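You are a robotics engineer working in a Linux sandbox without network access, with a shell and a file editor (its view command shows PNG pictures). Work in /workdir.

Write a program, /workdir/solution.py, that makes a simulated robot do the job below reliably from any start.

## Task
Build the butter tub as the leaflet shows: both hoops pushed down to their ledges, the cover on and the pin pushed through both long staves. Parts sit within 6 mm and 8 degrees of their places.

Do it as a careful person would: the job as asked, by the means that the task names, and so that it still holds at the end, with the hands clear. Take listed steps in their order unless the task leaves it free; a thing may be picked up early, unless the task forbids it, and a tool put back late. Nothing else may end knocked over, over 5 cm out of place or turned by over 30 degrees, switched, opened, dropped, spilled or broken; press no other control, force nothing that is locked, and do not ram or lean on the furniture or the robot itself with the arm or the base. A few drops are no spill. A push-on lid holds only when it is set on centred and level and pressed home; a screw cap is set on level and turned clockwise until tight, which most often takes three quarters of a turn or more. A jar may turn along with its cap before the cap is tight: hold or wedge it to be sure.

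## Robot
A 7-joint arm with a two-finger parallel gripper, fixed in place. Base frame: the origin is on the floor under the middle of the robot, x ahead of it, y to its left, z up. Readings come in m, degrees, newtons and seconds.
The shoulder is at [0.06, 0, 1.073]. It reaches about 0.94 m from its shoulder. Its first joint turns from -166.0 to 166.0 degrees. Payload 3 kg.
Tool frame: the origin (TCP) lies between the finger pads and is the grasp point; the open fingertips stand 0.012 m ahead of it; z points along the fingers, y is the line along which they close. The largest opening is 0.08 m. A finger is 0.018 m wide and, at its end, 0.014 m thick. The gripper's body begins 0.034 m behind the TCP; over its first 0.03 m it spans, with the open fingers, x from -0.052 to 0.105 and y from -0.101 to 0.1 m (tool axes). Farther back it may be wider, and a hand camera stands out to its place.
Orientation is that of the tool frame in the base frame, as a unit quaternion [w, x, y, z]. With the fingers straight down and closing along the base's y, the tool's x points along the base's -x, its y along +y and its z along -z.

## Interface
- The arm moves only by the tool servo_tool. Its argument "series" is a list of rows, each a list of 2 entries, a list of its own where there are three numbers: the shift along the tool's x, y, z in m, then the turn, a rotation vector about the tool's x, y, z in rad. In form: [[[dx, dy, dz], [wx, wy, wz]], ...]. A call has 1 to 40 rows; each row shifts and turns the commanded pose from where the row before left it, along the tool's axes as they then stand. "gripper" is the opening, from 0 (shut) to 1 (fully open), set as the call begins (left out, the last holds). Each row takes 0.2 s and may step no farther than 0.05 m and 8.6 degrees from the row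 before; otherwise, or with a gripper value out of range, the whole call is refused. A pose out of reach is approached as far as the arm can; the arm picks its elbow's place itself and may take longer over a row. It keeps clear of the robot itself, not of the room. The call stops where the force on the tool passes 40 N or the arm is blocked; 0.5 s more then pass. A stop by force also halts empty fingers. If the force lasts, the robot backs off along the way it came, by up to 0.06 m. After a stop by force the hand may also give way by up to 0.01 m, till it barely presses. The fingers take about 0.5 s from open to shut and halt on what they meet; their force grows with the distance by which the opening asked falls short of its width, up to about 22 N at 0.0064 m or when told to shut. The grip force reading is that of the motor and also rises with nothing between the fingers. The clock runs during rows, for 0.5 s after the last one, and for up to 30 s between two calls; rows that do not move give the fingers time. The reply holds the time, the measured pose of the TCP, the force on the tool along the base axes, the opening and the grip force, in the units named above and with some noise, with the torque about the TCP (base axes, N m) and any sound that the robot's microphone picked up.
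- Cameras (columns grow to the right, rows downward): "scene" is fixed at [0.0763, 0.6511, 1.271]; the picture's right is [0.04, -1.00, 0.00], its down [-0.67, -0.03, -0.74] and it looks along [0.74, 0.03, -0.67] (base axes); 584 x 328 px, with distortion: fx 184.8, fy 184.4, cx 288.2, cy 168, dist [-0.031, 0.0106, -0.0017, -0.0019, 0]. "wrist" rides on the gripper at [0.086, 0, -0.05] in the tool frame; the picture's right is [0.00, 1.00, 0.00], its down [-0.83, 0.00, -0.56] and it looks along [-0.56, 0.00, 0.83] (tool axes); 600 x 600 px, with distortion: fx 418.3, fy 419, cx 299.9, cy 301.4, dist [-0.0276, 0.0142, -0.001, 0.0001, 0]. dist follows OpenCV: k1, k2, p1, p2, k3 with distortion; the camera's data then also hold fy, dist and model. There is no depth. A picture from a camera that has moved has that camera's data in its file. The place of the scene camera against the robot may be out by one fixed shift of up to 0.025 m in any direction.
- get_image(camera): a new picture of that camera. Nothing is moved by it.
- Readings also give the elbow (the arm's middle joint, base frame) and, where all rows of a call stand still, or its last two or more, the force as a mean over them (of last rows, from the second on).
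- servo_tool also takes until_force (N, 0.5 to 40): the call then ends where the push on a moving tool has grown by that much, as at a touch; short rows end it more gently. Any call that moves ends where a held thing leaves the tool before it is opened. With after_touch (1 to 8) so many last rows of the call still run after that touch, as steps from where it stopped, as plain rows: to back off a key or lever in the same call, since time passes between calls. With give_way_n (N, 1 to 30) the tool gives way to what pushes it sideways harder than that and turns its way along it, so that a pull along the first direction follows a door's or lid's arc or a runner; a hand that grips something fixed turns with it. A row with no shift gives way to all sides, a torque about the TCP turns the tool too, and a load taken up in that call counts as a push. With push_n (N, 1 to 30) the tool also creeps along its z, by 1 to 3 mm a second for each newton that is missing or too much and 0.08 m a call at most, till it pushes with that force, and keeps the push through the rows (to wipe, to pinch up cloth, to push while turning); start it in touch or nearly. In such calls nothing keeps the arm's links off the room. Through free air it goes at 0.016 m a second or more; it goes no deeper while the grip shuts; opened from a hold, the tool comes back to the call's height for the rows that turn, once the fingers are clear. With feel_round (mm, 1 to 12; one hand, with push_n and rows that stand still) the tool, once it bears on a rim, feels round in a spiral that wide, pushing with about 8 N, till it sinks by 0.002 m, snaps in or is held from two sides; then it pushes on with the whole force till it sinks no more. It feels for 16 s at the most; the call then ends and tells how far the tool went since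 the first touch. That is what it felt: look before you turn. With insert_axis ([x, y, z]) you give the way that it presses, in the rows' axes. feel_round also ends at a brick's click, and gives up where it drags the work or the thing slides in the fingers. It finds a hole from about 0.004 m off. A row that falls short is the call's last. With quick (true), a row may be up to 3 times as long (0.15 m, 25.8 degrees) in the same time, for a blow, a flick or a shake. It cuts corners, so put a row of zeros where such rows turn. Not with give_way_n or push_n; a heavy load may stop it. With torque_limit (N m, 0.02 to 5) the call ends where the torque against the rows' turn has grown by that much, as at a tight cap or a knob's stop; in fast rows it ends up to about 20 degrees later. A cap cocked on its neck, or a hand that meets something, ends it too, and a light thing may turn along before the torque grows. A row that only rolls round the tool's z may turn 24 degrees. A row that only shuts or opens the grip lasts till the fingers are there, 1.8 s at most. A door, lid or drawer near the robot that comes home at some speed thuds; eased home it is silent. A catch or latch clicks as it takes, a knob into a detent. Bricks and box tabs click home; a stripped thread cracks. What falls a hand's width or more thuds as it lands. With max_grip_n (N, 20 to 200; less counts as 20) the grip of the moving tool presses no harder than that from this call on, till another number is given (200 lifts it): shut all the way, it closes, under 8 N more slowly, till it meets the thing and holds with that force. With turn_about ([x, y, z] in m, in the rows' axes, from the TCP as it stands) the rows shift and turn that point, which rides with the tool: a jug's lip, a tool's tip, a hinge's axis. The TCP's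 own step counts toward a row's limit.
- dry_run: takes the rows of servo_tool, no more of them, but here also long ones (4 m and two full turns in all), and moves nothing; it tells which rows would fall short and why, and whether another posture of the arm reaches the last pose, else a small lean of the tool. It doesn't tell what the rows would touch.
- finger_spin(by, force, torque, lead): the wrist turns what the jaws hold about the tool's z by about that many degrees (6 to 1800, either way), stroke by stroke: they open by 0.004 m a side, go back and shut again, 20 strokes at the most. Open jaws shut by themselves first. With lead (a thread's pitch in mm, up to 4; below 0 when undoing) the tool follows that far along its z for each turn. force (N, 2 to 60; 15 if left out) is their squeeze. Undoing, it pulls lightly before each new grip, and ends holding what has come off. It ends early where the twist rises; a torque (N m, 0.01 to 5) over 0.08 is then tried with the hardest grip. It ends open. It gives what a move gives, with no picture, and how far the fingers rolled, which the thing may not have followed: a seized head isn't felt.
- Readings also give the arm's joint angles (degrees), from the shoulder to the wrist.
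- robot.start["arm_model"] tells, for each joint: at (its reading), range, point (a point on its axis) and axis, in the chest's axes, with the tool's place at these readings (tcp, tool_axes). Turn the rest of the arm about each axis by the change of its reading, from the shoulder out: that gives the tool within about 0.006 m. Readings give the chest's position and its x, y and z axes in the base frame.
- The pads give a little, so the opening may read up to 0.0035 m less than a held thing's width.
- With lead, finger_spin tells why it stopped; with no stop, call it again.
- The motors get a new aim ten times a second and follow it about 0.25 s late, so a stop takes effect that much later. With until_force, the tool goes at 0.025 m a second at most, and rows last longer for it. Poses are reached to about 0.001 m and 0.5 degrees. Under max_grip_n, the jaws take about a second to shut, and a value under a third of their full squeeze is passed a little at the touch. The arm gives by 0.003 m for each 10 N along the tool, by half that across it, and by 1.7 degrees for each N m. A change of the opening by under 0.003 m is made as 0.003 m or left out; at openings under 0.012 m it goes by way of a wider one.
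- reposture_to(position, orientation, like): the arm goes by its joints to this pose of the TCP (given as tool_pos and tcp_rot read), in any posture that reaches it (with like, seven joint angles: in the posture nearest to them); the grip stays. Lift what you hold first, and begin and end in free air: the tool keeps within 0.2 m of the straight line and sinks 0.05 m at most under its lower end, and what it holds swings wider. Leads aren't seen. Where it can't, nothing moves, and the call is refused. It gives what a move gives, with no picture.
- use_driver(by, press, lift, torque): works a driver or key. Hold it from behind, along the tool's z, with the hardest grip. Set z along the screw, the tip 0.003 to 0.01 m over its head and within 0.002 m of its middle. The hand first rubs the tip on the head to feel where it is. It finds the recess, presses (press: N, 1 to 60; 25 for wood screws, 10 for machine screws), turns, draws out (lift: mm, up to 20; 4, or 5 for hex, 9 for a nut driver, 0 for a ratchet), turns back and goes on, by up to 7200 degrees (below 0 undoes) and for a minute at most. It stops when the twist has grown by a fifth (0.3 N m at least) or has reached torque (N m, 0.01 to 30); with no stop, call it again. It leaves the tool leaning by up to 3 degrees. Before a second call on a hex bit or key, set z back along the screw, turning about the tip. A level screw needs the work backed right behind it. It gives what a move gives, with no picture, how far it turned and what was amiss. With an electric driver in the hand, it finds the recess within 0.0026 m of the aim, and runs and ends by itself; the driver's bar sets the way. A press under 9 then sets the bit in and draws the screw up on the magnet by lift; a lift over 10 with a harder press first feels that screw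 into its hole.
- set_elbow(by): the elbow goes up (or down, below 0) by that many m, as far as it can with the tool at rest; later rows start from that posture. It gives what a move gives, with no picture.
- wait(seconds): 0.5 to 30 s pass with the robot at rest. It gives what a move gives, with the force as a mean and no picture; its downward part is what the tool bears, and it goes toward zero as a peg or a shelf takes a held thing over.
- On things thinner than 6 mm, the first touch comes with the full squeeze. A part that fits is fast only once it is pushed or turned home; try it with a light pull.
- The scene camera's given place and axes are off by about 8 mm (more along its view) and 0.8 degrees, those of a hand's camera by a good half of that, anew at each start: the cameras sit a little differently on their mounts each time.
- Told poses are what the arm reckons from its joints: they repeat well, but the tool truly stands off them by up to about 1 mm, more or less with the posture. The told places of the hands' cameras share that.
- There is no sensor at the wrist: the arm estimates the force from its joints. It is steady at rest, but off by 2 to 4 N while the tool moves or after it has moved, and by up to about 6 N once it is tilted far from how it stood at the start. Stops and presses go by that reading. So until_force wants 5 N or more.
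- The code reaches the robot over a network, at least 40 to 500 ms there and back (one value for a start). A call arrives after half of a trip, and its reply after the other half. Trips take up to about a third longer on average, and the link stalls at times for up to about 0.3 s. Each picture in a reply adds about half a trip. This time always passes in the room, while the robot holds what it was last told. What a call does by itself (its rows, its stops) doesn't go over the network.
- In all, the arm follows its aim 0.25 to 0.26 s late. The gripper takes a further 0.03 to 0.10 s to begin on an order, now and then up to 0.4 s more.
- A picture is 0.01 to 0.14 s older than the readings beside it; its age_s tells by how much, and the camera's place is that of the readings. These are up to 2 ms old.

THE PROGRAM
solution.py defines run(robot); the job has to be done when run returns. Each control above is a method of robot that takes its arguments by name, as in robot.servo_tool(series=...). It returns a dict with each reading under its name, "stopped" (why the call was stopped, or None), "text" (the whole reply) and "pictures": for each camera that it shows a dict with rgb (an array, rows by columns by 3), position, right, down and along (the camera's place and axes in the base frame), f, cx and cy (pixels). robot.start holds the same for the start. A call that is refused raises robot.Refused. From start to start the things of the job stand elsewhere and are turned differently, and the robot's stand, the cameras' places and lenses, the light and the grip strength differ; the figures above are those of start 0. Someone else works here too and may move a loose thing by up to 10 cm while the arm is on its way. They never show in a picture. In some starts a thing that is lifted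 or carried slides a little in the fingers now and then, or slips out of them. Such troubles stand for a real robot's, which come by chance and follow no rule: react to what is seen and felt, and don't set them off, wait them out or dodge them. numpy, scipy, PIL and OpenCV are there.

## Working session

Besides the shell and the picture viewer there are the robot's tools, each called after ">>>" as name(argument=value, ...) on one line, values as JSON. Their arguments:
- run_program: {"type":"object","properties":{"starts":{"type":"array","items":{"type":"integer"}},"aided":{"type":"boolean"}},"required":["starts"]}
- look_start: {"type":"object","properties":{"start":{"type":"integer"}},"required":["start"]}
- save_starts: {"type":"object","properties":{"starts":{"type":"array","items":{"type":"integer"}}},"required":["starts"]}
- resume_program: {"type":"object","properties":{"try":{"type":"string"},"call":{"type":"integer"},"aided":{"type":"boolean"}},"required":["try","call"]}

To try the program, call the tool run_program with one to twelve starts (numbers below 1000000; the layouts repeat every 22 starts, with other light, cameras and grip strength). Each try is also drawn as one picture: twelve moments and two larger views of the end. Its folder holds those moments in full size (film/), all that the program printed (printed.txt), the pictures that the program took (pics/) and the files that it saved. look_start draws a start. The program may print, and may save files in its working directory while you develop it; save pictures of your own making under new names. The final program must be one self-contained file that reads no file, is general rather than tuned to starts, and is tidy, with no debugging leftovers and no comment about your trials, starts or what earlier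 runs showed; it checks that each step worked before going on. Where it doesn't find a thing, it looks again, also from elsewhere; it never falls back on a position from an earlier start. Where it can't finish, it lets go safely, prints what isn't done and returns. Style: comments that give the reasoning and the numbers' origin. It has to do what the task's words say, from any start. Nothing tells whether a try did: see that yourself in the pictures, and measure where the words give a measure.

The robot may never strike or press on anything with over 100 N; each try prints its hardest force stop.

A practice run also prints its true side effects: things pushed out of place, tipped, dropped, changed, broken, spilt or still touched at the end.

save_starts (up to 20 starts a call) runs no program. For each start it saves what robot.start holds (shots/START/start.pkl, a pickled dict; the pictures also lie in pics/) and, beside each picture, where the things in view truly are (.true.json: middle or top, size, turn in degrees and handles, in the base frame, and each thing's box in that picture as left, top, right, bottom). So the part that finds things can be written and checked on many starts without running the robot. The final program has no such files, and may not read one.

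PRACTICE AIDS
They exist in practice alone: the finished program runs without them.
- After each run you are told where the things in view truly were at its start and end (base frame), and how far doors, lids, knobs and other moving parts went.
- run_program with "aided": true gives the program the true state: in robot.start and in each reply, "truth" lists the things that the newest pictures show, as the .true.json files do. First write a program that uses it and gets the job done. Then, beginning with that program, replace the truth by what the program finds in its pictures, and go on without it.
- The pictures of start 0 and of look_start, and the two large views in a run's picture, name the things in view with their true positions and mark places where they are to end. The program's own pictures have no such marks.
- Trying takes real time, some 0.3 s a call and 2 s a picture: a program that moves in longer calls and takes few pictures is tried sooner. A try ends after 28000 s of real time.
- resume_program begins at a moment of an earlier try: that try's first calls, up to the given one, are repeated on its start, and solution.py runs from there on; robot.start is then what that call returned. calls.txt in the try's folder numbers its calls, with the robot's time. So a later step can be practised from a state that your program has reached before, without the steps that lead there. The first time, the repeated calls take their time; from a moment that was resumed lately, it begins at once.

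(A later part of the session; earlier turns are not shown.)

View /workdir/pics/a.png

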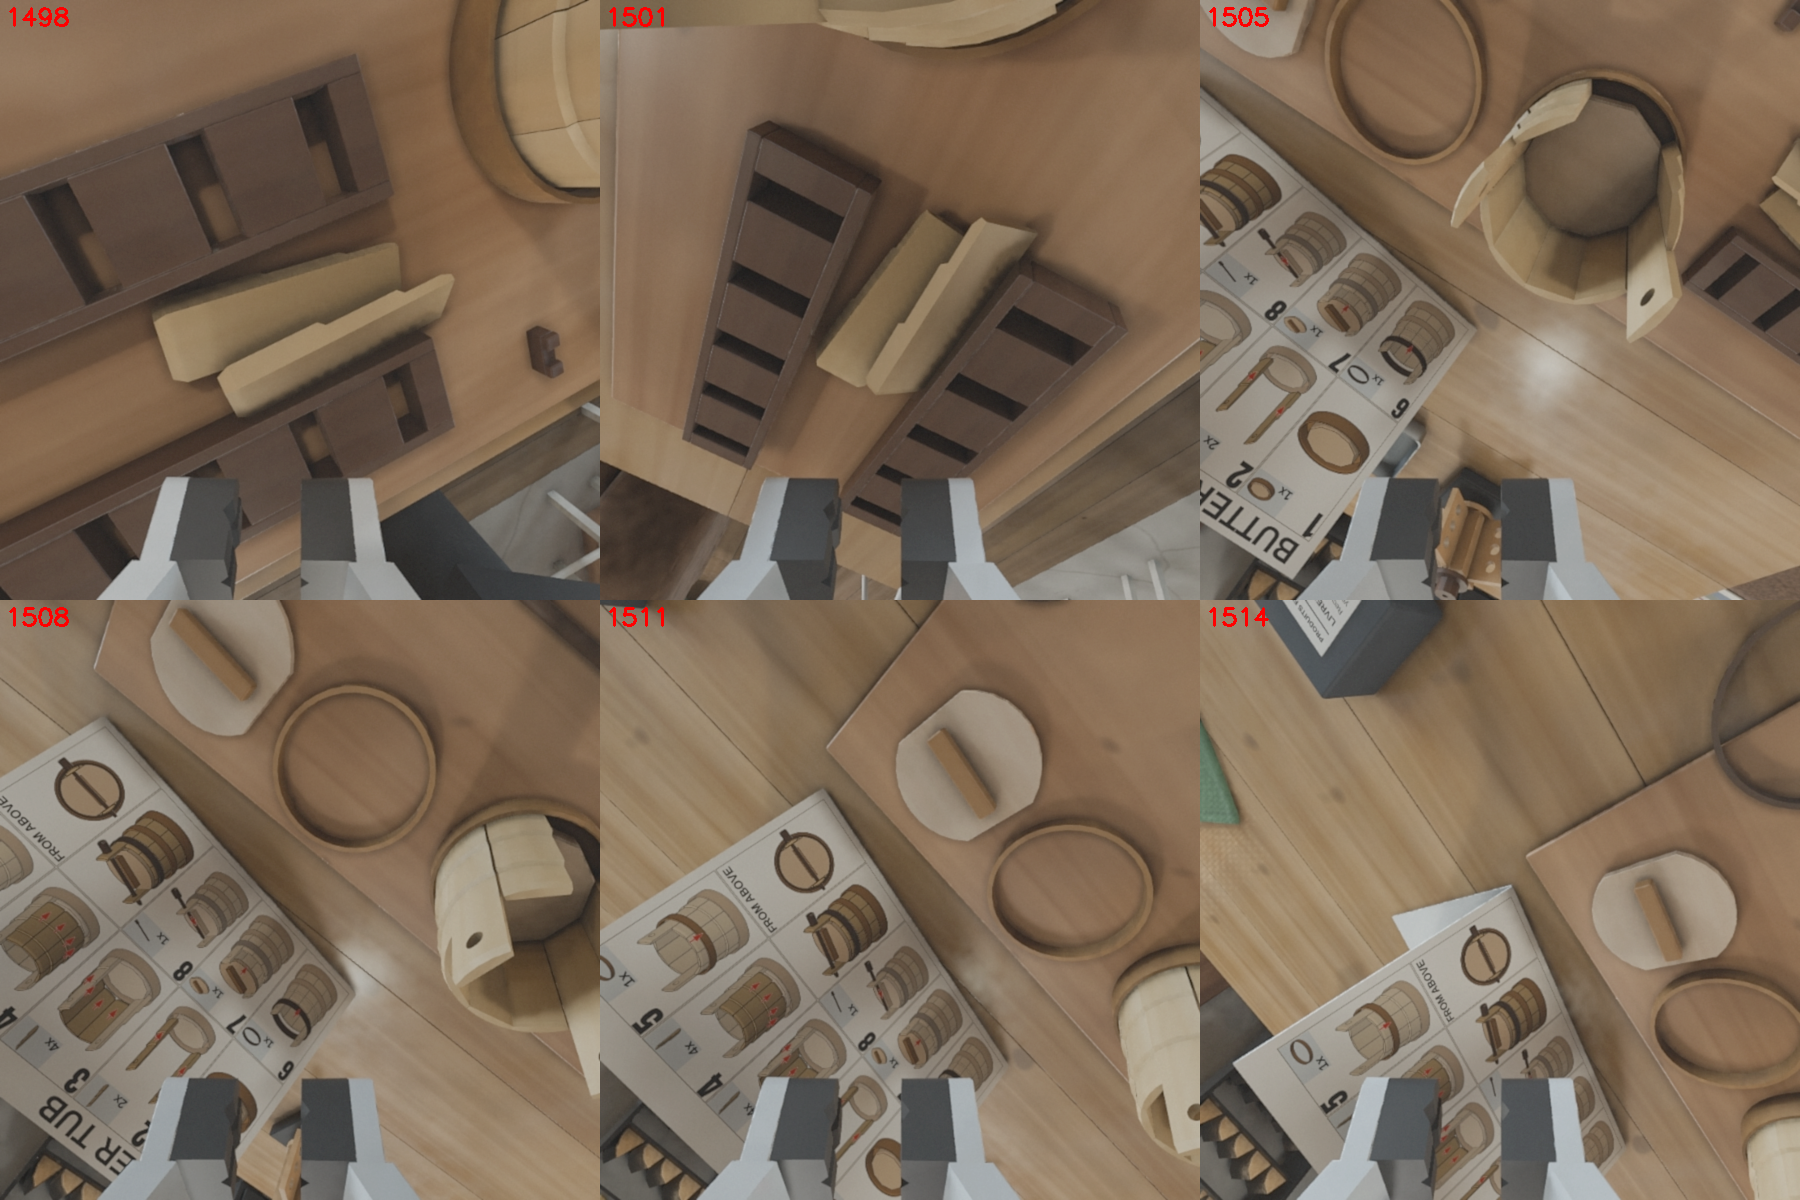

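```bash
cd /workdir/dev && cat src/30_arm.py src/70_scene.py
```

```text
# ------------------------------------------------------------------ the arm's kinematics and bulk
# Link vectors with all joints at 0, as they follow from robot.start["arm_model"].

SHOULDER = np.array([0.06, 0.0, 1.073])
UPPER_ARM = np.array([0.0825, 0.0, 0.316])
FOREARM = np.array([-0.0825, 0.0, 0.384])
WRIST_TO_TCP = np.array([-0.088, 0.0, 0.207])
LIMITS = DEG * np.array([[-164, 164], [-99, 99], [-164, 164], [6, 174],
                         [-164, 164], [-33, 179], [-209, 119]], float)
FULL_OPENING = 0.08

# The hand in the tool frame. The outer spans are the data sheet's; the steps
# between them were measured in pictures of the hand.
HAND = np.array([
    box((-21, 21), (-101, 101), (-64, -34)),     # body, near the fingers
    box((-26, 26), (-104, 102), (-104, -64)),    # body, behind
    box((-32, 32), (-70, 70), (-104, -76)),      # body, round the flange
    box((-52, -20), (-23, 23), (-95, -46)),      # box on its back
    box((72, 106), (-17, 17), (-85, -44)),       # camera
    box((30, 80), (-8, 8), (-108, -66)),         # camera's stalk
    box((-45, 45), (-102, 45), (-158, -100)),    # flange with its grip
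])
WRIST_BULK = np.array([box((-132, 48), (-56, 56), (-82, 51))])
FOREARM_BULK = np.array([box((-56, 56), (-60, 130), (-260, 53))])
# The robot's own column, the pole on the back left corner of its stand, and that stand, in the base frame.
ROBOT_BULK = np.array([box((-160, 150), (-95, 95), (700, 1200)), box((-200, -145), (142, 198), (700, 1800)),
                       box((-160, 160), (-150, 150), (600, 760))])
# The wrist camera in the tool frame: its right, down and along axes and its place.
CAMERA = pose(axes((-0.56, 0, 0.83), (0, 1, 0)), (0.086, 0, -0.05))


def fingers(opening):
    """Each finger as three boxes: it is 14 mm thick at its end and 27 mm at its root."""
    y = opening / 2 / MM
    return np.array([box((-w, w), (s * y, s * (y + thick)), z) for s in (-1, 1)
                     for w, thick, z in ((9, 14, (0, 12)), (9.5, 18, (-12, 0)), (11, 27, (-34, -12)))])


def hand_boxes(opening):
    return np.concatenate([fingers(opening), HAND])


def chain(q):
    """The frames after each joint, and the places of elbow, wrist and TCP."""
    frames = [rot(2, q[..., 0])]
    for joint, axis in enumerate((1, 2, 1, 2, 1, 2), 1):
        frames.append(frames[-1] @ rot(axis, q[..., joint]))
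    elbow = SHOULDER + frames[2] @ UPPER_ARM
    wrist = elbow + frames[3] @ FOREARM
    return frames, elbow, wrist, wrist + frames[5] @ WRIST_TO_TCP


def tool_pose(q):
    frames, _, _, tcp = chain(q)
    return pose(frames[6], tcp)


def joint_axes(q):
    """The direction of each joint's axis, and a point on it."""
    frames, elbow, wrist, tcp = chain(q)
    return np.array([F[:, 2 - k % 2] for k, F in enumerate(frames)]), np.array([SHOULDER] * 3 + [elbow, wrist, wrist, tcp])


def clears_pole(q):
    """The arm itself keeps the middle of its elbow 0.15 m from the pole's axis."""
    return norm((chain(q)[1] - ROBOT_BULK[1, 3])[..., :2], axis=-1) > 0.158


def link_boxes(q):
    frames, _, wrist, _ = chain(q)
    return np.concatenate([placed(pose(frames[5], wrist), WRIST_BULK),
                           placed(pose(frames[4], wrist), FOREARM_BULK)], -3)


def joint_room(q):
    return np.minimum(q - LIMITS[:, 0], LIMITS[:, 1] - q)


def posture_cost(q):
    """Low for an upright elbow, far from the joints' stops and from full stretch (joint 4 at 27 degrees)."""
    return (0.5 * q[..., 2] ** 2 + 0.1 * q[..., 4] ** 2
            + 15 * (np.maximum(0, 0.35 - joint_room(q)) ** 2).sum(-1)
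            + 8 * np.maximum(0, 55 * DEG - q[..., 3]) ** 2)


def in_reach(T):
    """A quick test for many poses: the flange, 0.207 m behind the TCP, gets no farther than 0.8 m from the shoulder."""
    return norm(T[..., :3, 3] - WRIST_TO_TCP[2] * T[..., :3, 2] - SHOULDER, axis=-1) < 0.8


def postures(T, steps=110):
    """All postures that reach a pose, best first. For a given joint 7 the rest has a closed form."""
    q7 = np.linspace(*LIMITS[6], steps)
    R6 = T[:3, :3] @ rot(2, -q7)
    to_wrist = T[:3, 3] - R6 @ WRIST_TO_TCP - SHOULDER
    a, b = norm(UPPER_ARM), norm(FOREARM)
    straight = np.arctan2(UPPER_ARM[0], UPPER_ARM[2]) - np.arctan2(FOREARM[0], FOREARM[2])
    with np.errstate(invalid="ignore"):
        q4 = straight + np.arccos((dot(to_wrist, to_wrist) - a * a - b * b) / (2 * a * b))
        in4 = rot(1, -q4) @ UPPER_ARM + FOREARM
        in6 = (to_wrist[:, None] @ R6)[:, 0]
        q5 = np.arcsin(-in6[:, 1] / in4[:, 0])
    k = np.tile(np.flatnonzero(np.isfinite(q5)), 2)
    q5 = q5[k]
    q5[len(k) // 2:] = -q5[len(k) // 2:] % (2 * np.pi) - np.pi
    q6 = np.arctan2(in4[k, 0] * np.cos(q5), in4[k, 2]) - np.arctan2(in6[k, 0], in6[k, 2])
    q6 = (q6 + np.pi / 2) % (2 * np.pi) - np.pi / 2
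    R3 = R6[k] @ rot(1, -q6) @ rot(2, -q5) @ rot(1, -q4[k])
    q = np.concatenate([np.stack([
        np.arctan2(s * R3[:, 1, 2], s * R3[:, 0, 2]), s * np.arccos(np.clip(R3[:, 2, 2], -1, 1)),
        np.arctan2(s * R3[:, 2, 1], -s * R3[:, 2, 0]), q4[k], q5, q6, q7[k]], -1) for s in (1, -1)])
    q = q[(joint_room(q).min(1) > 6 * DEG) & (q[:, 3] > 36 * DEG) & (np.abs(q[:, 2]) < 75 * DEG)]
    q = q[clears_pole(q)]
    return q[np.argsort(posture_cost(q))]


def few_postures(T):
    """Up to four of the better postures for a pose, which differ well from one another."""
    q = postures(T)
    return q[::min(7, len(q) // 4 + 1)][:4]


def follow(q, poses):
    """The postures along close-set poses by least joint motion, as the servo goes; None if it cannot."""
    out = []
    for T in poses:
        before = q
        for _ in range(10):
            frames, _, _, tcp = chain(q)
            E = T[:3, :3] @ frames[6].T
            error = np.r_[T[:3, 3] - tcp, (E - E.T)[[2, 0, 1], [1, 2, 0]] / 2]
            if norm(error) < 0.002:
                break
            spin, pivots = joint_axes(q)
            J = np.hstack([np.cross(spin, tcp - pivots), spin]).T
            free = J.T * np.clip(joint_room(q) / (14 * DEG), 0, 1)[:, None] ** 4       # a joint near its stop does less
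            q = q + free @ np.linalg.solve(J @ free + 2e-5 * np.eye(6), error)
        else:
            return None
        if joint_room(q).min() < 2 * DEG or q[3] < 32 * DEG or np.abs(q - before).max() > 25 * DEG:
            return None
        out.append(q)
    return np.array(out) if clears_pole(np.array(out)).all() else None


# ------------------------------------------------------------------ what stands where

KIT = {LONG: 2, SHORT: 8, LIGHT_HOOP: 1, DARK_HOOP: 1, COVER: 1, PIN: 1}
STAVES, HOOPS = (LONG, SHORT), (LIGHT_HOOP, DARK_HOOP)
RACKS_MIDDLE = np.array([np.mean(RACK_SLOTS), np.mean(RACK_ROWS), 0]) * MM
HOOPED_LEAN = -0.7      # degrees; a hoop draws the staves in till their joints are shut


def stave_for(k):
    """The kind of stave that belongs in the k-th of the ten places round the tub."""
    return SHORT if k % 5 else LONG


def below(z):
    return np.array([box((-2000, 2000), (-2000, 2000), (z / MM - 300, z / MM))])


def sliding_in(views):
    """The stiffness for a fit of something that slides on a level. A single view cannot tell a turn."""
    return SLIDING * [1, 1, 1, 1, 1, 1 if len(views) > 1 else 1e4]


def out_from_shoulder(points):
    return norm((points - SHOULDER)[..., :2], axis=-1)


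class Scene:
    """The parts as last seen, and the ways to look at them."""

    def __init__(self, arm):
        self.arm = arm
        self.tub = self.board = self.leaflet = None
        self.surveyed = False
        self.loose = []             # parts that lie about
        self.built = {}             # parts in their places, by the place's name
        self.pushed = set()         # the kinds of hoop that were felt on their ledges
        self.strays = np.zeros((0, 2, 3))       # edges of whatever else stands up from the table
        self.phantoms = []          # finds that close looks did not bear out
        self.slides = []            # the poses to which parts were to be slid and which are not tried again
        self.misses = []            # where a part would not go down
        self.rounds = 0             # how often it has looked round again
        self.views = []             # pictures taken since the hand last touched anything
        # Till the table is known, the hand keeps above the height at which it started.
        self.unknown = below(min(arm.T[2, 3] - 0.04, SHOULDER[2] - 0.06))

    @property
    def floor(self):
        return self.tub.T[2, 3] - BOARD_THICKNESS

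    @property
    def clutter(self):
        return np.concatenate([NO_BOXES] + [post(line, self.floor) for line in self.strays])

    def parts(self, *without):
        fixtures = [p for p in (self.tub, self.board, self.leaflet) if p]
        return [p for p in fixtures + self.loose + list(self.built.values()) if p not in without]

    def obstacles(self, *without):
        table = below(self.floor) if self.board else NO_BOXES
        return np.concatenate([ROBOT_BULK, table, self.unknown, self.clutter, boxes_of(self.parts(*without))])

    def missing(self, shape):
        return KIT[shape] - sum(p.shape is shape for p in self.parts())

    def on_board(self, *point):
        return apply(self.board.T, point)

    def look(self, eye, target, rolls=None):
        view = look(self.arm, eye, target, self.obstacles(), rolls)
        if view:
            self.views.append(view)
        return view

    def find_tub(self):
        """Sweep the hand camera round from on high till it shows the tub's bottom."""
        tub = spot_tub(self.arm.picture())
        self.arm.servo(shifted(self.arm.T, max(0.03, SHOULDER[2] + 0.02 - self.arm.T[2, 3]) * UP))
        for reach, azimuth in [(r, a * DEG) for r in (0.55, 0.35, 0.75) for a in (20, 60, 100, -20, -60, -100)]:
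            if tub.score > 0.55:
                break
            way = level_dir(azimuth)
            view = self.look(SHOULDER + 0.75 * reach * way + 0.16 * UP, SHOULDER + reach * way - 0.35 * UP)
            tub = spot_tub(view) if view else tub
        if tub.score <= 0.55:
            raise Trouble("the tub's bottom is not to be seen")
        self.tub = tub

    def find_board(self):
        """See the tub from several sides, which gives a first calibration; then find the board."""
        tub = self.tub
        # The leaflet on its stand is the tallest thing near the work, at 0.26 m.
        self.unknown = below(tub.T[2, 3] + 0.265)
        inward = heading(SHOULDER - tub.middle) + 0.4 * np.sin(2 * self.rounds)
        sightings = []
        for side, lean, roll in ((0, 0.17, 0), (75, 0.15, 70), (-75, 0.15, -70), (0, 0.01, 130), (0, 0.06, -130)):
            eye = tub.middle + lean * level_dir(inward + side * DEG) + 0.35 * UP
            view = self.look(eye, tub.middle, (roll + np.array([0, -25, 25, -50, 50])) * DEG)
            own = view and spot_tub(view)
            if own and own.score > 0.5 and norm(own.middle - tub.middle) < 0.15:
                own.T = nearest_turn(own.T, (sightings[0][2] if sightings else own).T, 36 * DEG)
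                sightings.append((0, view, own))
        if len(sightings) < 3:
            self.rounds += 1
            raise Trouble("the tub's bottom is not to be seen from enough sides")
        tub.T = sightings[0][2].T
        calibrate(self.arm.calibration, [tub], sightings)
        self.views = [view for _, view, _ in sightings]
        self.board = find_board(tub, self.views)
        if not self.board:
            self.rounds += 1
            raise Trouble("the board is not to be seen")
        tub.T = nearest_turn(tub.T, self.board.T, 36 * DEG)

    def recalibrate(self, views):
        """Many views of the racks and the tub fix the camera's place to a few tenths of a millimetre."""
        for reaches in ((10, 7, 4, 2), (7, 4, 2), (5, 3, 2)):
            parts = [self.tub, self.board]
            sightings = [(k, view, rate(fit(Part(p.shape, p.T), [view], reaches=reaches, stiffness=LOOSE / 4), [view]))
                         for k, p in enumerate(parts) for view in views]
            calibrate(self.arm.calibration, parts, [s for s in sightings if s[2].score > 0.3])

    def scan(self, stations):
        """Look from each station; each later round stands 0.04 m off to another side."""
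        aside = 0.04 * level_dir(2.4 * self.rounds) * (self.rounds > 0)
        for eye, target in stations:
            self.look(self.on_board(*eye) + aside, self.on_board(*target))

    def survey(self):
        """Look over the whole board and find the kit's parts and all that stands about."""
        self.find_tub()
        self.find_board()
        self.scan(RIGHT_STATIONS)
        self.recalibrate(self.views)
        self.leaflet = find_leaflet(space_lines(self.views, self.floor, self.floor + 0.3)[0], self.board)
        if self.leaflet:
            self.unknown = below(self.floor + 0.2)      # a long stave may stand anywhere
        self.scan(STAVE_STATIONS)
        self.recalibrate(self.views)
        self.search(self.views)
        self.comb()
        self.unknown, self.surveyed = NO_BOXES, True

    def comb(self):
        """The hand could run into a stave that stands unseen, so missing ones are sought first, most where odd edges show."""
        spots = [self.on_board(x, y, 0) for x, y in product((-0.47, -0.33, -0.19, -0.05), (-0.13, 0.05))]
        while spots and any(self.missing(shape) > 0 for shape in STAVES):
            hints = np.concatenate([self.strays.reshape(-1, 3), [part.middle for part in self.parts()]])
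            spots.sort(key=lambda spot: np.exp(-(norm((hints - spot)[:, :2], axis=1) / 0.1) ** 2).sum())
            self.look_round(spots.pop(), 0.16)

    def search(self, views):
        """Find the missing parts in these views; what else stands up in them is kept as clutter."""
        lines, votes = space_lines(views, self.floor - 4 * MM, self.floor + 0.3)
        near = (np.abs(apply(inv(self.board.T), lines.mean(1))[:, :2] - (-0.05, 0)) < (0.7, 0.35)).all(1)
        lines, votes = lines[near], votes[near]
        for shape, x in product((LIGHT_HOOP, DARK_HOOP, COVER), (0.3, -0.3)):
            if self.missing(shape):
                self.adopt([find_flat(shape, views, self.parts(), self.on_board(x, 0, 0), 0.38, self.floor)])
        wanted = self.missing(LONG) + self.missing(SHORT)
        if wanted > 0:
            x, y = np.meshgrid(np.arange(-0.66, 0.36, 0.003), np.arange(-0.26, 0.26, 0.003))
            grid = np.float32(apply(self.board.T, np.dstack([x, y, 0 * x])))
            self.adopt(find_staves(lines, views, self.parts(), self.floor, grid, wanted))
        if self.missing(PIN):
            self.adopt(find_pins(views, self.parts(), self.on_board(0, 0, 0), 0.62, self.floor))
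        odd = (votes >= 3) & (lines[..., 2].max(1) > self.floor + 0.025) & unexplained(lines, self.parts(), 6 * MM)
        unseen = sum(view.shows(self.strays.mean(1)) for view in views) < 4
        self.strays = np.concatenate([lines[odd], self.strays[unseen & unexplained(self.strays, self.parts(), 6 * MM)]])
< truncated lines 314-319 >
...art.shape in STAVES or self.missing(part.shape)) and (part.score > 0.55 or not refuted):
                self.loose.append(part)

    def review(self, views):
        """Bring the known parts up to date with these views, forget those that have gone, and seek the missing."""
        self.refit_board(showing(views, self.on_board(*RACKS_MIDDLE), 4))
        near = showing(views, self.tub.middle + 0.1 * UP, 7)
        if len(near) > 2:
            for k in self.review_tub(near, 0.2):
                if LIGHT_HOOP not in self.built:        # staves within a hoop cannot go anywhere
                    self.forget(self.built[k])
        for part in self.loose + [self.built[shape] for shape in (COVER, PIN) if shape in self.built]:
            near = showing(views, part.middle, 6)
            if len(near) > 2 and not self.update(part, near, 0.36):
                self.forget(part)
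        if len(views) > 2:
            self.search(views)
        self.sort_out()

    def review_tub(self, views, least):
        """Refit the tub, its staves and its hoops; gives the places of the staves that the views do not bear out."""
        found, doubtful = self.refit_tub(views), []
        for k in (0, 5) if COVER in self.built else range(10):
            shape, stave = stave_for(k), self.built.get(k)
            if stave or self.missing(shape):
                cover = near_boxes(self.tub, views, solid(self.parts(stave)))
                fits = [rate(fit(Part(self.crown(k), groove_place(self, k, lean).T), views, cover, (5, 3, 2), SLIDING), views, cover)
                        for lean in ([HOOPED_LEAN] if self.pushed else (0, 2, -2, -4, -6, -8))]
                # An empty place scores about 0.1, a stave 0.4 to 0.8. Most staves stand upright.
                crown = max(fits, key=lambda f: f.score + 0.1 * (f is fits[0]))
                if crown.score > (least if stave else 0.4):
                    self.built[k] = stave = stave or Part(shape, crown.T)
                    stave.T, stave.score = crown.T, crown.score
                elif stave and crown.shown > 150:
                    doubtful.append(k)
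        for shape in self.pushed:
            hoop = self.built[shape]
            hoop.T = self.tub.T @ pose(p=HOME[shape] * UP)
            hoop.T = self.refit(hoop, views, (3, 2), SLIDING).T
        if not self.refit_tub(views) and not found:
            raise Trouble("the tub is not to be seen")
        return doubtful

    def sort_out(self):
        """Parts that have come to their places count as built, and those that have left them as loose."""
        others = self.loose + [self.built.pop(shape) for shape in (COVER, PIN) if shape in self.built]
        self.loose = []
        for part in others:
            name = place_of(self, part)
            if name is None or name in self.built:
                self.loose.append(part)
            else:
                self.built[name] = part

    def forget(self, part):
        self.loose = [p for p in self.loose if p is not part]
        self.built = {name: p for name, p in self.built.items() if p is not part}

    def rise(self):
        """Go up out of the work, and keep above it: a long stave may stand anywhere now."""
        self.views = []
        if self.arm.T[2, 3] < self.floor + 0.2:
            self.arm.feel(shifted(self.arm.T, (self.floor + 0.22 - self.arm.T[2, 3]) * UP), force=12, step=0.02)
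        self.unknown = below(self.floor + 0.2)

    def look_round(self, point, wide=0.13):
        """Look at a place from all sides, from above anything that may stand there now."""
        self.rise()
        middle = np.r_[point[:2], self.floor + 0.02]
        start = heading(self.arm.T[:3, 3] - middle)
        for k in range(7):
            way = level_dir(start + k * 2 * np.pi / 7)
            self.look(middle + wide * way + 0.31 * UP, middle + 0.25 * wide * way)
        self.review(self.views)
        self.unknown = NO_BOXES

    def look_into_tub(self):
        """Three pictures from above, which show the tops of all the staves; once there are hoops, more from the side."""
        top = self.tub.T[:3, 3] + SHORT_TOP * UP
        start, wide = heading(self.arm.T[:3, 3] - top), 0.14 if self.pushed else 0.09
        eyes = [top + wide * level_dir(start + k * 120 * DEG) + 0.21 * UP for k in range(3)]
        return list(filter(None, (self.look(eye, top - 0.02 * UP) for eye in eyes)))

    def look_at_holes(self):
        """Fit the long staves to pictures from where the pin comes, which show both holes."""
        holes = apply(self.tub.T, HOLE_HEIGHT * UP)
        eyes = [holes + self.tub.T[:3, :3] @ (0.15 * level_dir(a * DEG) + 0.09 * UP) for a in (-30, 0, 30)]
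        views = list(filter(None, (self.look(eye, holes) for eye in eyes)))
        if len(views) > 1:
            self.review_tub(views, 0.3)
            for k in (0, 5):
                stave = self.built[k]
                crown = fit(Part(self.crown(k), stave.T), views, solid(self.parts(stave)), (4, 3, 2, 2), LEVEL)
                stave.T = crown.T if norm(crown.middle - stave.middle) < 2.5 * MM else stave.T

    def look_everywhere(self):
        self.rise()
        self.rounds += 1
        self.scan(RIGHT_STATIONS + STAVE_STATIONS)
        self.review(self.views)
        self.unknown = NO_BOXES

    def inspect(self, part, count=2, distance=0.22):
        """Take close pictures of a part from sides that show much of it and lie well apart."""
        ways = np.array([np.cos(e) * level_dir(a) + np.sin(e) * UP
                         for e in (48 * DEG, 68 * DEG) for a in np.arange(10) * 36 * DEG])
        eyes = part.middle + distance * ways
        points, cover = apply(part.T, part.shape.points[::4]), boxes_of(self.parts(part, self.board, self.tub))
        merit = np.array([1 - hidden(eye, points, cover).mean() for eye in eyes])
        merit += 0.4 * np.abs(ways @ part.T[:3, 0]) * (part.shape in STAVES) - 8 * np.maximum(0, out_from_shoulder(eyes) - 0.7)
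        views = []
        for _ in range(count + 3):
            spread = np.min([angle_between(ways, v.eye - part.middle) for v in views] + [np.full(len(ways), 45 * DEG)], 0)
            k = np.argmax(merit + 1.5 * spread - 0.4 * norm(eyes - self.arm.T[:3, 3], axis=1))
            merit[k] = -np.inf
            views += filter(None, [self.look(eyes[k], part.middle)])
            if len(views) == count:
                break
        return views

    def refit(self, part, views, reaches=(5, 3, 2, 2), stiffness=LOOSE):
        """A copy of the part fitted to the views, with the other parts in the way."""
        cover = near_boxes(part, views, solid(self.parts(part)))
        return rate(fit(Part(part.shape, part.T), views, cover, reaches, stiffness), views, cover)

    def stand_under(self, shape, T):
        """The height of what an upright stave stands on. Its steps look alike, so pictures alone may miss it by 3 mm."""
        foot = T[:3, 3]
        if shape not in STAVES or T[2, 2] < np.cos(8 * DEG):
            return None
        in_tub = norm((foot - self.tub.T[:3, 3])[:2]) < 0.07
        height = self.floor + BOARD_THICKNESS * within(apply(inv(self.board.T), foot), BOARD_AREA) + GROOVE_FLOOR * in_tub
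        return height if abs(foot[2] - height) < 7 * MM else None

    def sunken(self, part):
        """Whether the part would reach into the board or the table, by more than a fit can be off."""
        points = apply(part.T, part.shape.points)
        ground = self.floor + BOARD_THICKNESS * within(apply(inv(self.board.T), points), BOARD_AREA, 6 * MM)
        return (points[:, 2] < ground - 4.5 * MM).any()

    def update(self, part, views, least=0.42):
        """Fit a part anew from where it was; False if the views do not bear it out there or close by."""
        cover = near_boxes(part, views, solid(self.parts(part)))

        def attempt(T, reaches):
            stand = self.stand_under(part.shape, T)
            if stand is None:
                return rate(fit(Part(part.shape, T), views, cover, reaches), views, cover)
            return rate(fit(Part(part.shape, shifted(T, (stand - T[2, 3]) * UP)), views, cover, reaches, STANDING), views, cover)

        fits = [attempt(part.T, (3, 2, 2)), attempt(part.T, (10, 7, 4, 3, 2, 2))]
        if max(f.score for f in fits) < 0.66:
            steps = [d * MM * axis for axis in part.T[:3, :3].T for d in (-7, 7)]
            steps += [d * MM * part.T[:3, 0 if part.shape is COVER else 2] for d in (-28, -16, 16, 28)]
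            fits += ([settle_pin(part.T, views, cover)] if part.shape is PIN
                     else [attempt(shifted(part.T, step), (8, 5, 3, 2, 2)) for step in steps])
        best = likeliest_fit([f for f in fits if not self.sunken(f)], part.T)
        if best and part.shape in STAVES and part in self.loose and len(views) > 1:
            turned = best_turn(best, views, cover)
            best = turned if turned.gain > 1.1 * best.gain and not self.sunken(turned) else best
        if best and best.score > least:
            part.T, part.score = best.T, best.score
            return True
        # A part that the others hide cannot be said to have gone.
        return attempt(part.T, ()).shown < 60 * len(views)

    def crown(self, k):
        return crown_shape(stave_for(k), tuple(side for side in (-1, 1) if (k + side) % 10 not in self.built))

    def whole_tub(self):
        """The tub's bottom and what shows of the parts on it, as one part. A hoop counts once it is down."""
        own = inv(self.tub.T)
        parts = {name: p for name, p in self.built.items() if name not in HOOPS or name in self.pushed}
        edges = [carried(own @ p.T, (self.crown(name) if p.shape in STAVES else p.shape).edges) for name, p in parts.items()
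                 if p.shape is not SHORT or COVER not in parts]
        return Part(Shape("tub", edges + [BOTTOM.edges], BOTTOM.boxes, placed(own, solid([self.tub, *parts.values()]))), self.tub.T)

    def refit_tub(self, views, cover=NO_BOXES):
        """The tub slides on the board at a nudge, and what is built on it goes along. False if it is not found.

        A single view, half filled by the held part, can only follow a shift of up to 3 mm; several find the tub farther off.
        """
        whole, several = self.whole_tub(), len(views) > 1
        cover = np.concatenate([cover, near_boxes(whole, views, solid(self.loose))])

        def attempt(T):
            return rate(fit(Part(whole.shape, T), views, cover, (5, 4, 3, 2, 2), sliding_in(views)), views, cover)

        tub = attempt(whole.T)
        if tub.shown < 400:
            return True
        if tub.score < (0.3 if several else 0.45):
            rivals = map(attempt, slid_poses(whole, views, 0.12 if several else 0.03, 32 * DEG * several))
            tub = max([tub, *rivals], key=lambda p: p.score + (0.04 if tub.score < 0.3 else 0.08) * (p is tub))
        if not self.built:      # the floor's ten flats look alike
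            tub.T = nearest_turn(tub.T, self.board.T, 36 * DEG)
        self.tub.score = tub.score
        if tub.score < 0.22 if several else tub.score < 0.13 or norm(tub.middle - whole.middle) > 3 * MM:
            return False
        for part in self.built.values():
            part.T = tub.T @ inv(self.tub.T) @ part.T
        self.tub.T = tub.T
        return True

    def refit_board(self, views, cover=NO_BOXES):
        """The board, too, may be pushed along with all that lies on it. It is known by its racks, if they are near."""
        board, cover = self.board, np.concatenate([cover, solid(self.parts(self.board))])
        views = [view for view in views if norm(view.eye - self.on_board(*RACKS_MIDDLE)) < 0.42]

        def attempt(T, reaches=(8, 5, 3, 2, 2)):
            return rate(fit(Part(RACKS, T), views, cover, reaches, sliding_in(views)), views, cover)

        unmoved = views and attempt(board.T, ())
        if not views or unmoved.shown < 800 or unmoved.score > 0.5:
            return
        racks = attempt(board.T)
        if racks.score < 0.45:      # by less than half the slots' spacing, since they look alike
            racks = max([racks] + [attempt(T) for T in slid_poses(unmoved, views, 0.026, 3 * DEG)], key=lambda p: p.gain)
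        points = RACKS.points[np.concatenate([seen(unmoved, view, cover) for view in views])]
        moved = norm(apply(racks.T, points) - apply(unmoved.T, points), axis=1).mean()
        if racks.score > max(0.45, unmoved.score + 0.15) and moved > 1.5 * MM:
            # A small shift may be an old one, and the tub is looked at far more often than the racks.
            kept = [self.leaflet] + [self.tub, *self.built.values()] * int(moved < 3 * MM)
            motion = racks.T @ inv(board.T)
            for part in [p for p in self.parts(*kept) if within(apply(inv(board.T), p.middle), BOARD_AREA)]:
                part.T = motion @ part.T

    def check(self, part):
        """Look closely at a part, unless that has just been done; if it has gone, look for it."""
        close = [v for v in self.views if norm(v.eye - part.middle) < 0.28 and angle_between(v.T[:3, 2], part.middle - v.eye) < 15 * DEG]
        views = close if len(close) > 1 else self.inspect(part)
        self.refit_board(views)
        if len(views) > 1 and self.update(part, views):
            part.doubts = 0
            return views
        part.doubts += 1
        if part.doubts > 1:
            self.forget(part)
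            self.phantoms.append(part)
        self.look_round(part.middle)
        raise Trouble(f"the {part.shape.name} was not where it had been seen")


def post(line, floor):
    """A box from the table up to a line in space."""
    way = (line[1] - line[0]) * [1, 1, 0]
    half = norm(way) / 2 / MM + 3
    return placed(pose(rot(2, heading(way)), (*line.mean(0)[:2], floor)),
                  np.array([box((-half, half), (-3, 3), (0, (line[:, 2].max() - floor) / MM + 2))]))


# Eye and target in the board's frame. These show the leaflet's stand and what lies right of the tub.
RIGHT_STATIONS = ([((x, -0.08, 0.39), (0.9 * x, 0.16, 0.03)) for x in (0.0, 0.15, 0.3, 0.45)]
                  + [((x, -0.2, 0.36), (0.9 * x + 0.05, -0.1, 0)) for x in (0.55, 0.42)]
                  + [((x, -0.26, 0.37), (x + 0.03, -0.08, 0)) for x in (0.28, 0.12)])
# Slanting views from the front and along the racks, which show standing
# staves, and views from above. Neighbours are some 0.13 m apart, so that each place is in five or more of them.
STAVE_STATIONS = ([((x, -0.34, 0.31), (x - 0.02, -0.06, 0.02)) for x in (0.0, -0.14, -0.28, -0.42)]
                  + [((-0.58, -0.22, 0.33), (-0.42, -0.06, 0.02))]
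                  + [((x, -0.1, 0.37), (x - 0.03, -0.04, 0)) for x in (-0.52, -0.39, -0.26, -0.13)]
                  + [((-0.06, 0.0, 0.3), (-0.28, 0.0, 0.02))]
                  + [((x, 0.06, 0.35), (x - 0.03, 0.05, 0)) for x in (-0.18, -0.31, -0.44)]
                  + [((-0.5, 0.0, 0.31), (-0.26, 0.0, 0.02))])
```

```bash
cd /workdir/dev && cat src/10_geometry.py devkit.py ex/res.py
```

```text
from contextlib import contextmanager
from dataclasses import dataclass
from functools import cached_property, lru_cache, partial
from itertools import product

import cv2
import numpy as np
from scipy.spatial.transform import Rotation

# ------------------------------------------------------------------ geometry
# Lengths are in m and angles in rad unless a name says otherwise. A pose is a
# 4 x 4 matrix. A box is a 5 x 3 array: its three axes, its middle, its half sizes.

MM = 0.001
DEG = np.pi / 180
UP = np.array([0.0, 0.0, 1.0])
norm = np.linalg.norm


def unit(v):
    v = np.asarray(v, float)
    return v / (norm(v, axis=-1, keepdims=True) + 1e-12)


def dot(a, b):
    return np.einsum("...i,...i->...", a, b)


def rot(axis, angle):
    """Rotation matrices about x, y or z (axis 0, 1, 2)."""
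    angle = np.asarray(angle, float)
    i, j = (axis + 1) % 3, (axis + 2) % 3
    R = np.zeros(angle.shape + (3, 3))
    R[..., axis, axis] = 1
    R[..., i, i] = R[..., j, j] = np.cos(angle)
    R[..., j, i] = np.sin(angle)
    R[..., i, j] = -R[..., j, i]
    return R


def from_rotvec(w):
    return Rotation.from_rotvec(w).as_matrix()


def to_rotvec(R):
    return Rotation.from_matrix(R).as_rotvec()


def axes(z, x):
    """The right-handed frame with this z, and its x as near to the given x as can be."""
    z = unit(z)
    y = unit(np.cross(z, x))
    return np.stack([np.cross(y, z), y, z + 0 * y], -1)


def pose(R=np.eye(3), p=(0, 0, 0)):
    R, p = np.asarray(R, float), np.asarray(p, float)
    T = np.zeros(np.broadcast_shapes(R.shape[:-2], p.shape[:-1]) + (4, 4))
    T[..., :3, :3], T[..., :3, 3], T[..., 3, 3] = R, p, 1
    return T


def inv(T):
    Rt = np.swapaxes(T[..., :3, :3], -1, -2)
    return pose(Rt, -(Rt @ T[..., :3, 3:])[..., 0])


def apply(T, points):
    return np.asarray(points, float) @ np.swapaxes(T[..., :3, :3], -1, -2) + (
        T[:3, 3] if T.ndim == 2 else T[..., None, :3, 3])


def shifted(T, by):
    return pose(T[..., :3, :3], T[..., :3, 3] + by)


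def heading(v):
    return np.arctan2(v[..., 1], v[..., 0])


def level_dir(angle):
    return rot(2, angle)[..., 0]


def angle_between(a, b):
    return np.arccos(np.clip(dot(unit(a), unit(b)), -1, 1))


def apart(A, B):
    """Distance and angle between two poses."""
    return norm(A[:3, 3] - B[:3, 3]), norm(to_rotvec(A[:3, :3].T @ B[:3, :3]))


def close_to(A, B, distance, angle):
    return bool(np.all(np.less(apart(A, B), (distance, angle))))


def between(A, B, step, turn):
    """Poses on the straight way from A to B (A left out), at most step and turn apart."""
    w = to_rotvec(A[:3, :3].T @ B[:3, :3])
    way = B[:3, 3] - A[:3, 3]
    n = int(max(1, np.ceil(norm(way) / step), np.ceil(norm(w) / turn)))
    f = np.arange(1, n + 1)[:, None] / n
    return pose(A[:3, :3] @ from_rotvec(f * w), A[:3, 3] + f * way)


def box(x, y, z):
    """A box from its spans along x, y and z in mm."""
    lo, hi = np.sort(np.array([x, y, z], float).T, 0) * MM
    return np.vstack([np.eye(3), (lo + hi) / 2, (hi - lo) / 2])


def placed(T, boxes):
    """Boxes (n) carried by one pose or by many: the result is (..., n, 5, 3)."""
    out = boxes @ np.swapaxes(T[..., None, :3, :3], -1, -2)
    out[..., 3, :] += T[..., None, :3, 3]
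    out[..., 4, :] = boxes[..., 4, :]
    return out


def grown(boxes, by):
    out = boxes.copy()
    out[..., 4, :] += by
    return out


SIGNS = np.array([[x, y, z] for x in (-1, 1) for y in (-1, 1) for z in (-1, 1)], float)
NO_BOXES = np.zeros((0, 5, 3))


def corners(boxes):
    return boxes[..., 3:4, :] + (SIGNS * boxes[..., 4:5, :]) @ boxes[..., :3, :]


def point_gaps(points, boxes):
    """Distance of each point (n) from each box (m), 0 inside: (n, m)."""
    local = points @ boxes[:, :3].reshape(-1, 3).T - dot(boxes[:, :3], boxes[:, 3:4]).ravel()
    out = np.maximum(np.abs(local) - boxes[:, 4].ravel(), 0).reshape(len(points), len(boxes), 3)
    return np.sqrt(dot(out, out))


def pair_gaps(a, b):
    """Gap between boxes a[i] and b[i] by the 15 separating axes; below 0 where they overlap."""
    R = a[:, :3] @ np.swapaxes(b[:, :3], 1, 2)
    A = np.abs(R)
    t = dot(a[:, :3], (b[:, 3] - a[:, 3])[:, None])
    ha, hb = a[:, 4], b[:, 4]
    best = np.maximum((np.abs(t) - ha - dot(A, hb[:, None])).max(1),
                      (np.abs((t[:, None] @ R)[:, 0]) - hb - (ha[:, None] @ A)[:, 0]).max(1))
    i, j = [1, 2, 0], [2, 0, 1]
    reach = np.abs(t[:, j, None] * R[:, i] - t[:, i, None] * R[:, j])
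    width = (ha[:, i, None] * A[:, j] + ha[:, j, None] * A[:, i]
             + hb[:, None, i] * A[:, :, j] + hb[:, None, j] * A[:, :, i])
    length = np.sqrt(np.maximum(1 - R * R, 0))
    crossed = np.where(length > 0.05, (reach - width) / np.maximum(length, 0.05), -np.inf)
    return np.maximum(best, crossed.max((1, 2)))


def gaps(moving, fixed, far=0.03):
    """For each moving box, the gap to the nearest fixed box, cut off at far."""
    flat = moving.reshape(-1, 5, 3)
    out = np.full(len(flat), float(far))
    for s in range(0, len(flat), 4000):
        a = flat[s:s + 4000]
        reach = norm(a[:, 4], axis=1) + far
        lo, hi = (a[:, 3] - reach[:, None]).min(0), (a[:, 3] + reach[:, None]).max(0)
        span = (np.abs(fixed[:, :3]) * fixed[:, 4, :, None]).sum(1)
        b = fixed[((fixed[:, 3] + span > lo) & (fixed[:, 3] - span < hi)).all(1)]
        i, j = np.nonzero(point_gaps(a[:, 3], b) < reach[:, None])
        if len(i):
            np.minimum.at(out, s + i, pair_gaps(a[i], b[j]))
    return out.reshape(moving.shape[:-2])


def hidden(eye, points, boxes):
    """Which points have one of the boxes between them and the eye."""
    if not len(boxes) or not len(points):
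        return np.zeros(len(points), bool)
    start = dot(boxes[:, :3], eye - boxes[:, 3:4])
    way = ((points - eye) @ boxes[:, :3].reshape(-1, 3).T).reshape(len(points), -1, 3)
    way = 1 / np.where(np.abs(way) < 1e-9, 1e-9, way)
    mid, half = -start * way, boxes[:, 4] * np.abs(way)
    enter, leave = (mid - half).max(2), (mid + half).min(2)
    return ((enter < leave) & (enter < 1) & (leave > 0)).any(1)


# ---- development only
import io, os, pickle, time, json
np.set_printoptions(precision=4, suppress=True, linewidth=170)
SH = {s.name: s for s in (SHORT, LONG, LIGHT_HOOP, DARK_HOOP, COVER, PIN, BOTTOM, BOARD)}


Mount = Calibration


class Counted:
    def __init__(self, robot, n=0):
        self.r, self.n, self.start, self.Refused, self.last, self.truth = robot, n, robot.start, robot.Refused, robot.start, {}

    def __getattr__(self, name):
        f = getattr(self.r, name)

        def g(**kw):
            out = f(**kw)
            self.n += 1
            if name == 'get_image': open('q.txt', 'a').write(json.dumps([self.n, self.last['joint angles'], self.last['finger_gap']]) + '\n')
            if name == 'get_image' and out.get('truth'):
                self.truth[self.n] = out['truth']; open('truth.txt', 'a').write(json.dumps([self.n, out['truth']]) + '\n')
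            self.last = out if 'clock' in out else self.last
            return out
        return g


class Saver(pickle.Pickler):
    def persistent_id(self, o):
        if isinstance(o, Shape) and o.name in SH: return ('shape', o.name)
        if isinstance(o, Counted): return ('robot', '')
        if isinstance(o, View): return ('view', '')
        if isinstance(o, type) and o.__name__ in globals() and globals()[o.__name__] is o and o.__module__ == Shape.__module__: return ('class', o.__name__)


def checkpoint(obj, robot, name=''):
    with open(f'cp_{robot.n}.pkl', 'wb') as f:
        Saver(f, 2).dump(obj)
    print('checkpoint', robot.n, name, 't=%.0f' % robot.last['clock'], 'cpu=%.0f' % time.process_time())


def restore(path, robot):
    class Loader(pickle.Unpickler):
        def persistent_load(self, k):
            return {'shape': lambda: SH[k[1]], 'robot': lambda: robot, 'view': lambda: None, 'class': lambda: globals()[k[1]]}[k[0]]()
    job = Loader(open(path, 'rb')).load()
    for k, v in (('phantoms', []), ('rounds', 0), ('misses', []), ('slides', [])): job.scene.__dict__.setdefault(k, v)
    for p in job.scene.parts():
        for k, v in (('doubts', 0), ('slides', [])): p.__dict__.setdefault(k, v)
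    if 'mount' in job.arm.__dict__:
        job.arm.calibration = c = job.arm.__dict__.pop('mount'); c.mount, c.joints = c.offset, np.zeros(7); job.arm.error = np.eye(4)
    return job


def describe(scene, p):
    T = inv(scene.board.T) @ p.T
    return f"{p.shape.name} s{p.score:.2f} at {(apply(T, p.shape.middle) * 1e3).round(1)} base {p.middle.round(4)} tilt {np.degrees(np.arccos(np.clip(T[2, 2], -1, 1))):.1f} x.up {T[2, 0]:.2f}"


def err(arm, T):
    return f"err {((arm.T[:3, 3] - T[:3, 3]) * 1e3).round(2)} {(to_rotvec(arm.T[:3, :3] @ T[:3, :3].T) / DEG).round(2)} F {arm.force.round(1)} gap {arm.opening * 1e3:.1f} {arm.stopped}"


def trace(robot):
    """Log the main steps without any debugging in the program proper."""
    def t(): return '[%d t%.0f c%.0f]' % (robot.n, robot.last['clock'], time.process_time())
    def loc(scene, T, shape):
        m = apply(inv(scene.board.T) @ T, shape.middle) * 1e3
        return '(%.0f,%.0f,%.0f)' % tuple(m)
    def dT(A, B):
        D = inv(A) @ B
        return f"{(D[:3, 3] * 1e3).round(1)} {(to_rotvec(D[:3, :3]) / DEG).round(1)}"
    def wrap(cls, name, before=None, after=None):
        f = getattr(cls, name)
        def g(self, *a, **k):
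            ctx = before(self, *a, **k) if before else None
            out = f(self, *a, **k)
            if after: after(self, ctx, out, *a, **k)
            return out
        setattr(cls, name, g)
    def b_make(job, move, goals):
        pl = move.plan[1].place if move.plan else None
        print(t(), 'MOVE', move.part.shape.name, loc(job.scene, move.part.T, move.part.shape), 'up', move.part.T[2, :3].round(2), '->', 'slide %.0f' % (to_rotvec(move.motions[-1, :3, :3])[2] / DEG) if pl is None else getattr(pl.name, 'name', pl.name), loc(job.scene, move.end, move.part.shape), 'c%.1f' % total_cost(move.plan))
    wrap(Job, 'make', b_make)
    wrap(Hand, 'take', lambda h, p, hold, v: print('  take w%.0f' % (hold.width * 1e3), 'at', (hold.grasp[:3, 3] * 1e3).round(0), 'way', hold.grasp[:3, 2].round(2), 'down %.2f' % (hold.T @ hold.grasp)[2, 2], 'shallow' * int(hold.shallow)))
    wrap(Arm, 'feel', None, lambda a, c, out, *g, **k: (a.stopped or out > 1.5e-3) and print('   feel short %.1f F' % (out * 1e3), a.force.round(1), str(a.stopped)[:50]))
    wrap(Hand, 'glance', None, lambda h, c, out, p, v: print('   glance', (apply(out, p.middle) - p.middle).round(4) * 1e3))
    wrap(Hand, 'measure', lambda h: h.grip, lambda h, c, out: print('   ' + t(), 'in hand gap %.1f' % (h.arm.opening * 1e3), bool(out), dT(c, h.grip)))
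    wrap(Scene, 'update', lambda s, p, *a: p.T, lambda s, c, out, p, v, *a: (not out or p not in s.built.values() or p.shape not in STAVES or np.any(np.greater(apart(c, p.T), (0.002, 0.025)))) and print('   update', p.shape.name, out, 's%.2f' % p.score, len(v), dT(c, p.T)))
    wrap(Scene, 'refit_tub', lambda s, *a: s.tub.T, lambda s, c, out, *a: print('   tub', out, 's%.2f' % s.tub.score, dT(c, s.tub.T)))
    wrap(Scene, 'refit_board', lambda s, *a: s.board.T, lambda s, c, out, *a: c is not s.board.T and print('   BOARD moved', dT(c, s.board.T)))
    wrap(Scene, 'recalibrate', None, lambda s, c, out, v: print('CAL', (s.arm.calibration.mount[:3, 3] * 1e3).round(1), (to_rotvec(s.arm.calibration.mount[:3, :3]) / DEG).round(2), (s.arm.calibration.joints / DEG).round(2), s.tub.T[:3, 3], 's%.2f %.2f' % (rate(s.tub, v).score, rate(s.board, v).score)))
    wrap(Scene, 'search', None, lambda s, c, out, v: print(t(), 'SEARCH', len(v), 'missing', {k.name: s.missing(k) for k in KIT if s.missing(k)}, 'strays', len(s.strays), versus(s, len(v))))
    def versus(s, n):
        T = {(x['name'], tuple(np.round(x['centre'], 2))): x for k in sorted(robot.truth)[-n:] for x in robot.truth[k] if 'board' not in x['name'] and 'leaflet' not in x['name']}
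        P = s.parts(s.board, s.leaflet)
        def same(x, p): return p.shape.name.split()[-1] in x['name'] and (p.shape not in STAVES + HOOPS or p.shape.name == x['name']) and norm(p.middle - x['centre']) < 0.006
        return 'UNSEEN %s' % [(x['name'], (apply(inv(s.board.T), x['centre']) * 1e3).round().tolist(), x['tilt']) for x in T.values() if not any(same(x, p) for p in P)] + ' UNTRUE %s' % [describe(s, p) for p in P if T and n > 12 and not any(same(x, p) for x in T.values())]
    def tops(s):
        return ' '.join('%d:%.2f(%.1f,%.1f)' % (k, p.score, *(apply(inv(groove_place(s, k).T) @ p.T, p.shape.height * UP)[:2] * 1e3)) for k, p in sorted((k, p) for k, p in s.built.items() if p.shape in STAVES))
    wrap(Scene, 'review_tub', None, lambda s, c, out, *a: print('  TUB doubt', out, tops(s)))
    wrap(Hand, 'push_hoop', None, lambda h, c, out, shape, sides: print('  ' + t(), 'PUSH', shape.name, sides[0], None if out is None else round(out * 1e3, 1)))
    wrap(Hand, 'enter', None, lambda h, c, out, *a: out or print('  ' + t(), 'ENTER FAILED'))
    saved = [0]
    def save(j, c, out):
        if saved[0] != robot.n: checkpoint(j, robot)
        saved[0] = robot.n
    wrap(Job, 'recover', None, save)
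    wrap(Hand, 'straighten', lambda h, p, pl: print('  STRAIGHTEN', pl.name, dT(pl.T, p.T)))
    wrap(Arm, 'call', None, lambda a, c, out, ctl, aim, **k: a.stopped and 'changed b' not in str(a.stopped) and print('  ' + t(), 'STOP', ctl, a.force.round(1), a.stopped))
    count = [0]
    @contextmanager
    def rep():
        try: yield
        except Trouble as e:
            print(t(), 'Trouble:', e); count[0] += 1
        except Exception:
            import traceback; print(t(), 'BUG', traceback.format_exc())
    globals()['reported'] = rep
    best = [99, 0]; left = Job.steps_left
    def steps_left(job):
        out = left(job); still = len(out) - len(job.scene.built)
        if still < best[0]: best[:] = still, count[0]
        if count[0] - best[1] > 6: print('GIVING UP (dev)'); return [(w, lambda: None) for w, _ in out]
        return out
    Job.steps_left = steps_left
    g = globals(); hp = g['held_pose']
    def held(*a):
        shape, tool, grip, view, cover = a
        with open('held.pkl', 'ab') as f: pickle.dump((robot.n, shape.name, tool, grip, cover, view.T), f)
        out = hp(*a); print('   held s%.2f' % (out.score if out else 0), end=''); return out
    g['held_pose'] = held
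def run(robot):
    robot = Counted(robot, CALL); trace(robot)
    job = restore('/workdir/runs/RUN/cp_CALL.pkl', robot); scene = job.scene
    scene.views = []; job.arm.aim = np.eye(4); job.arm.note(robot.start)
    n = [0]; rec = Job.recover
    def limited(j):
        n[0] += 1; rec(j)
        if n[0] > int(os.environ.get('STEPS', 9)): raise KeyboardInterrupt
    Job.recover = limited
    try: job.build()
    except KeyboardInterrupt: pass
    job.hand.withdraw()
    print([w for w, _ in job.steps_left()])
    print([(x['name'], x['centre'], x['tilt']) for x in robot.last.get('truth', []) if 'stave' not in x['name']])
```

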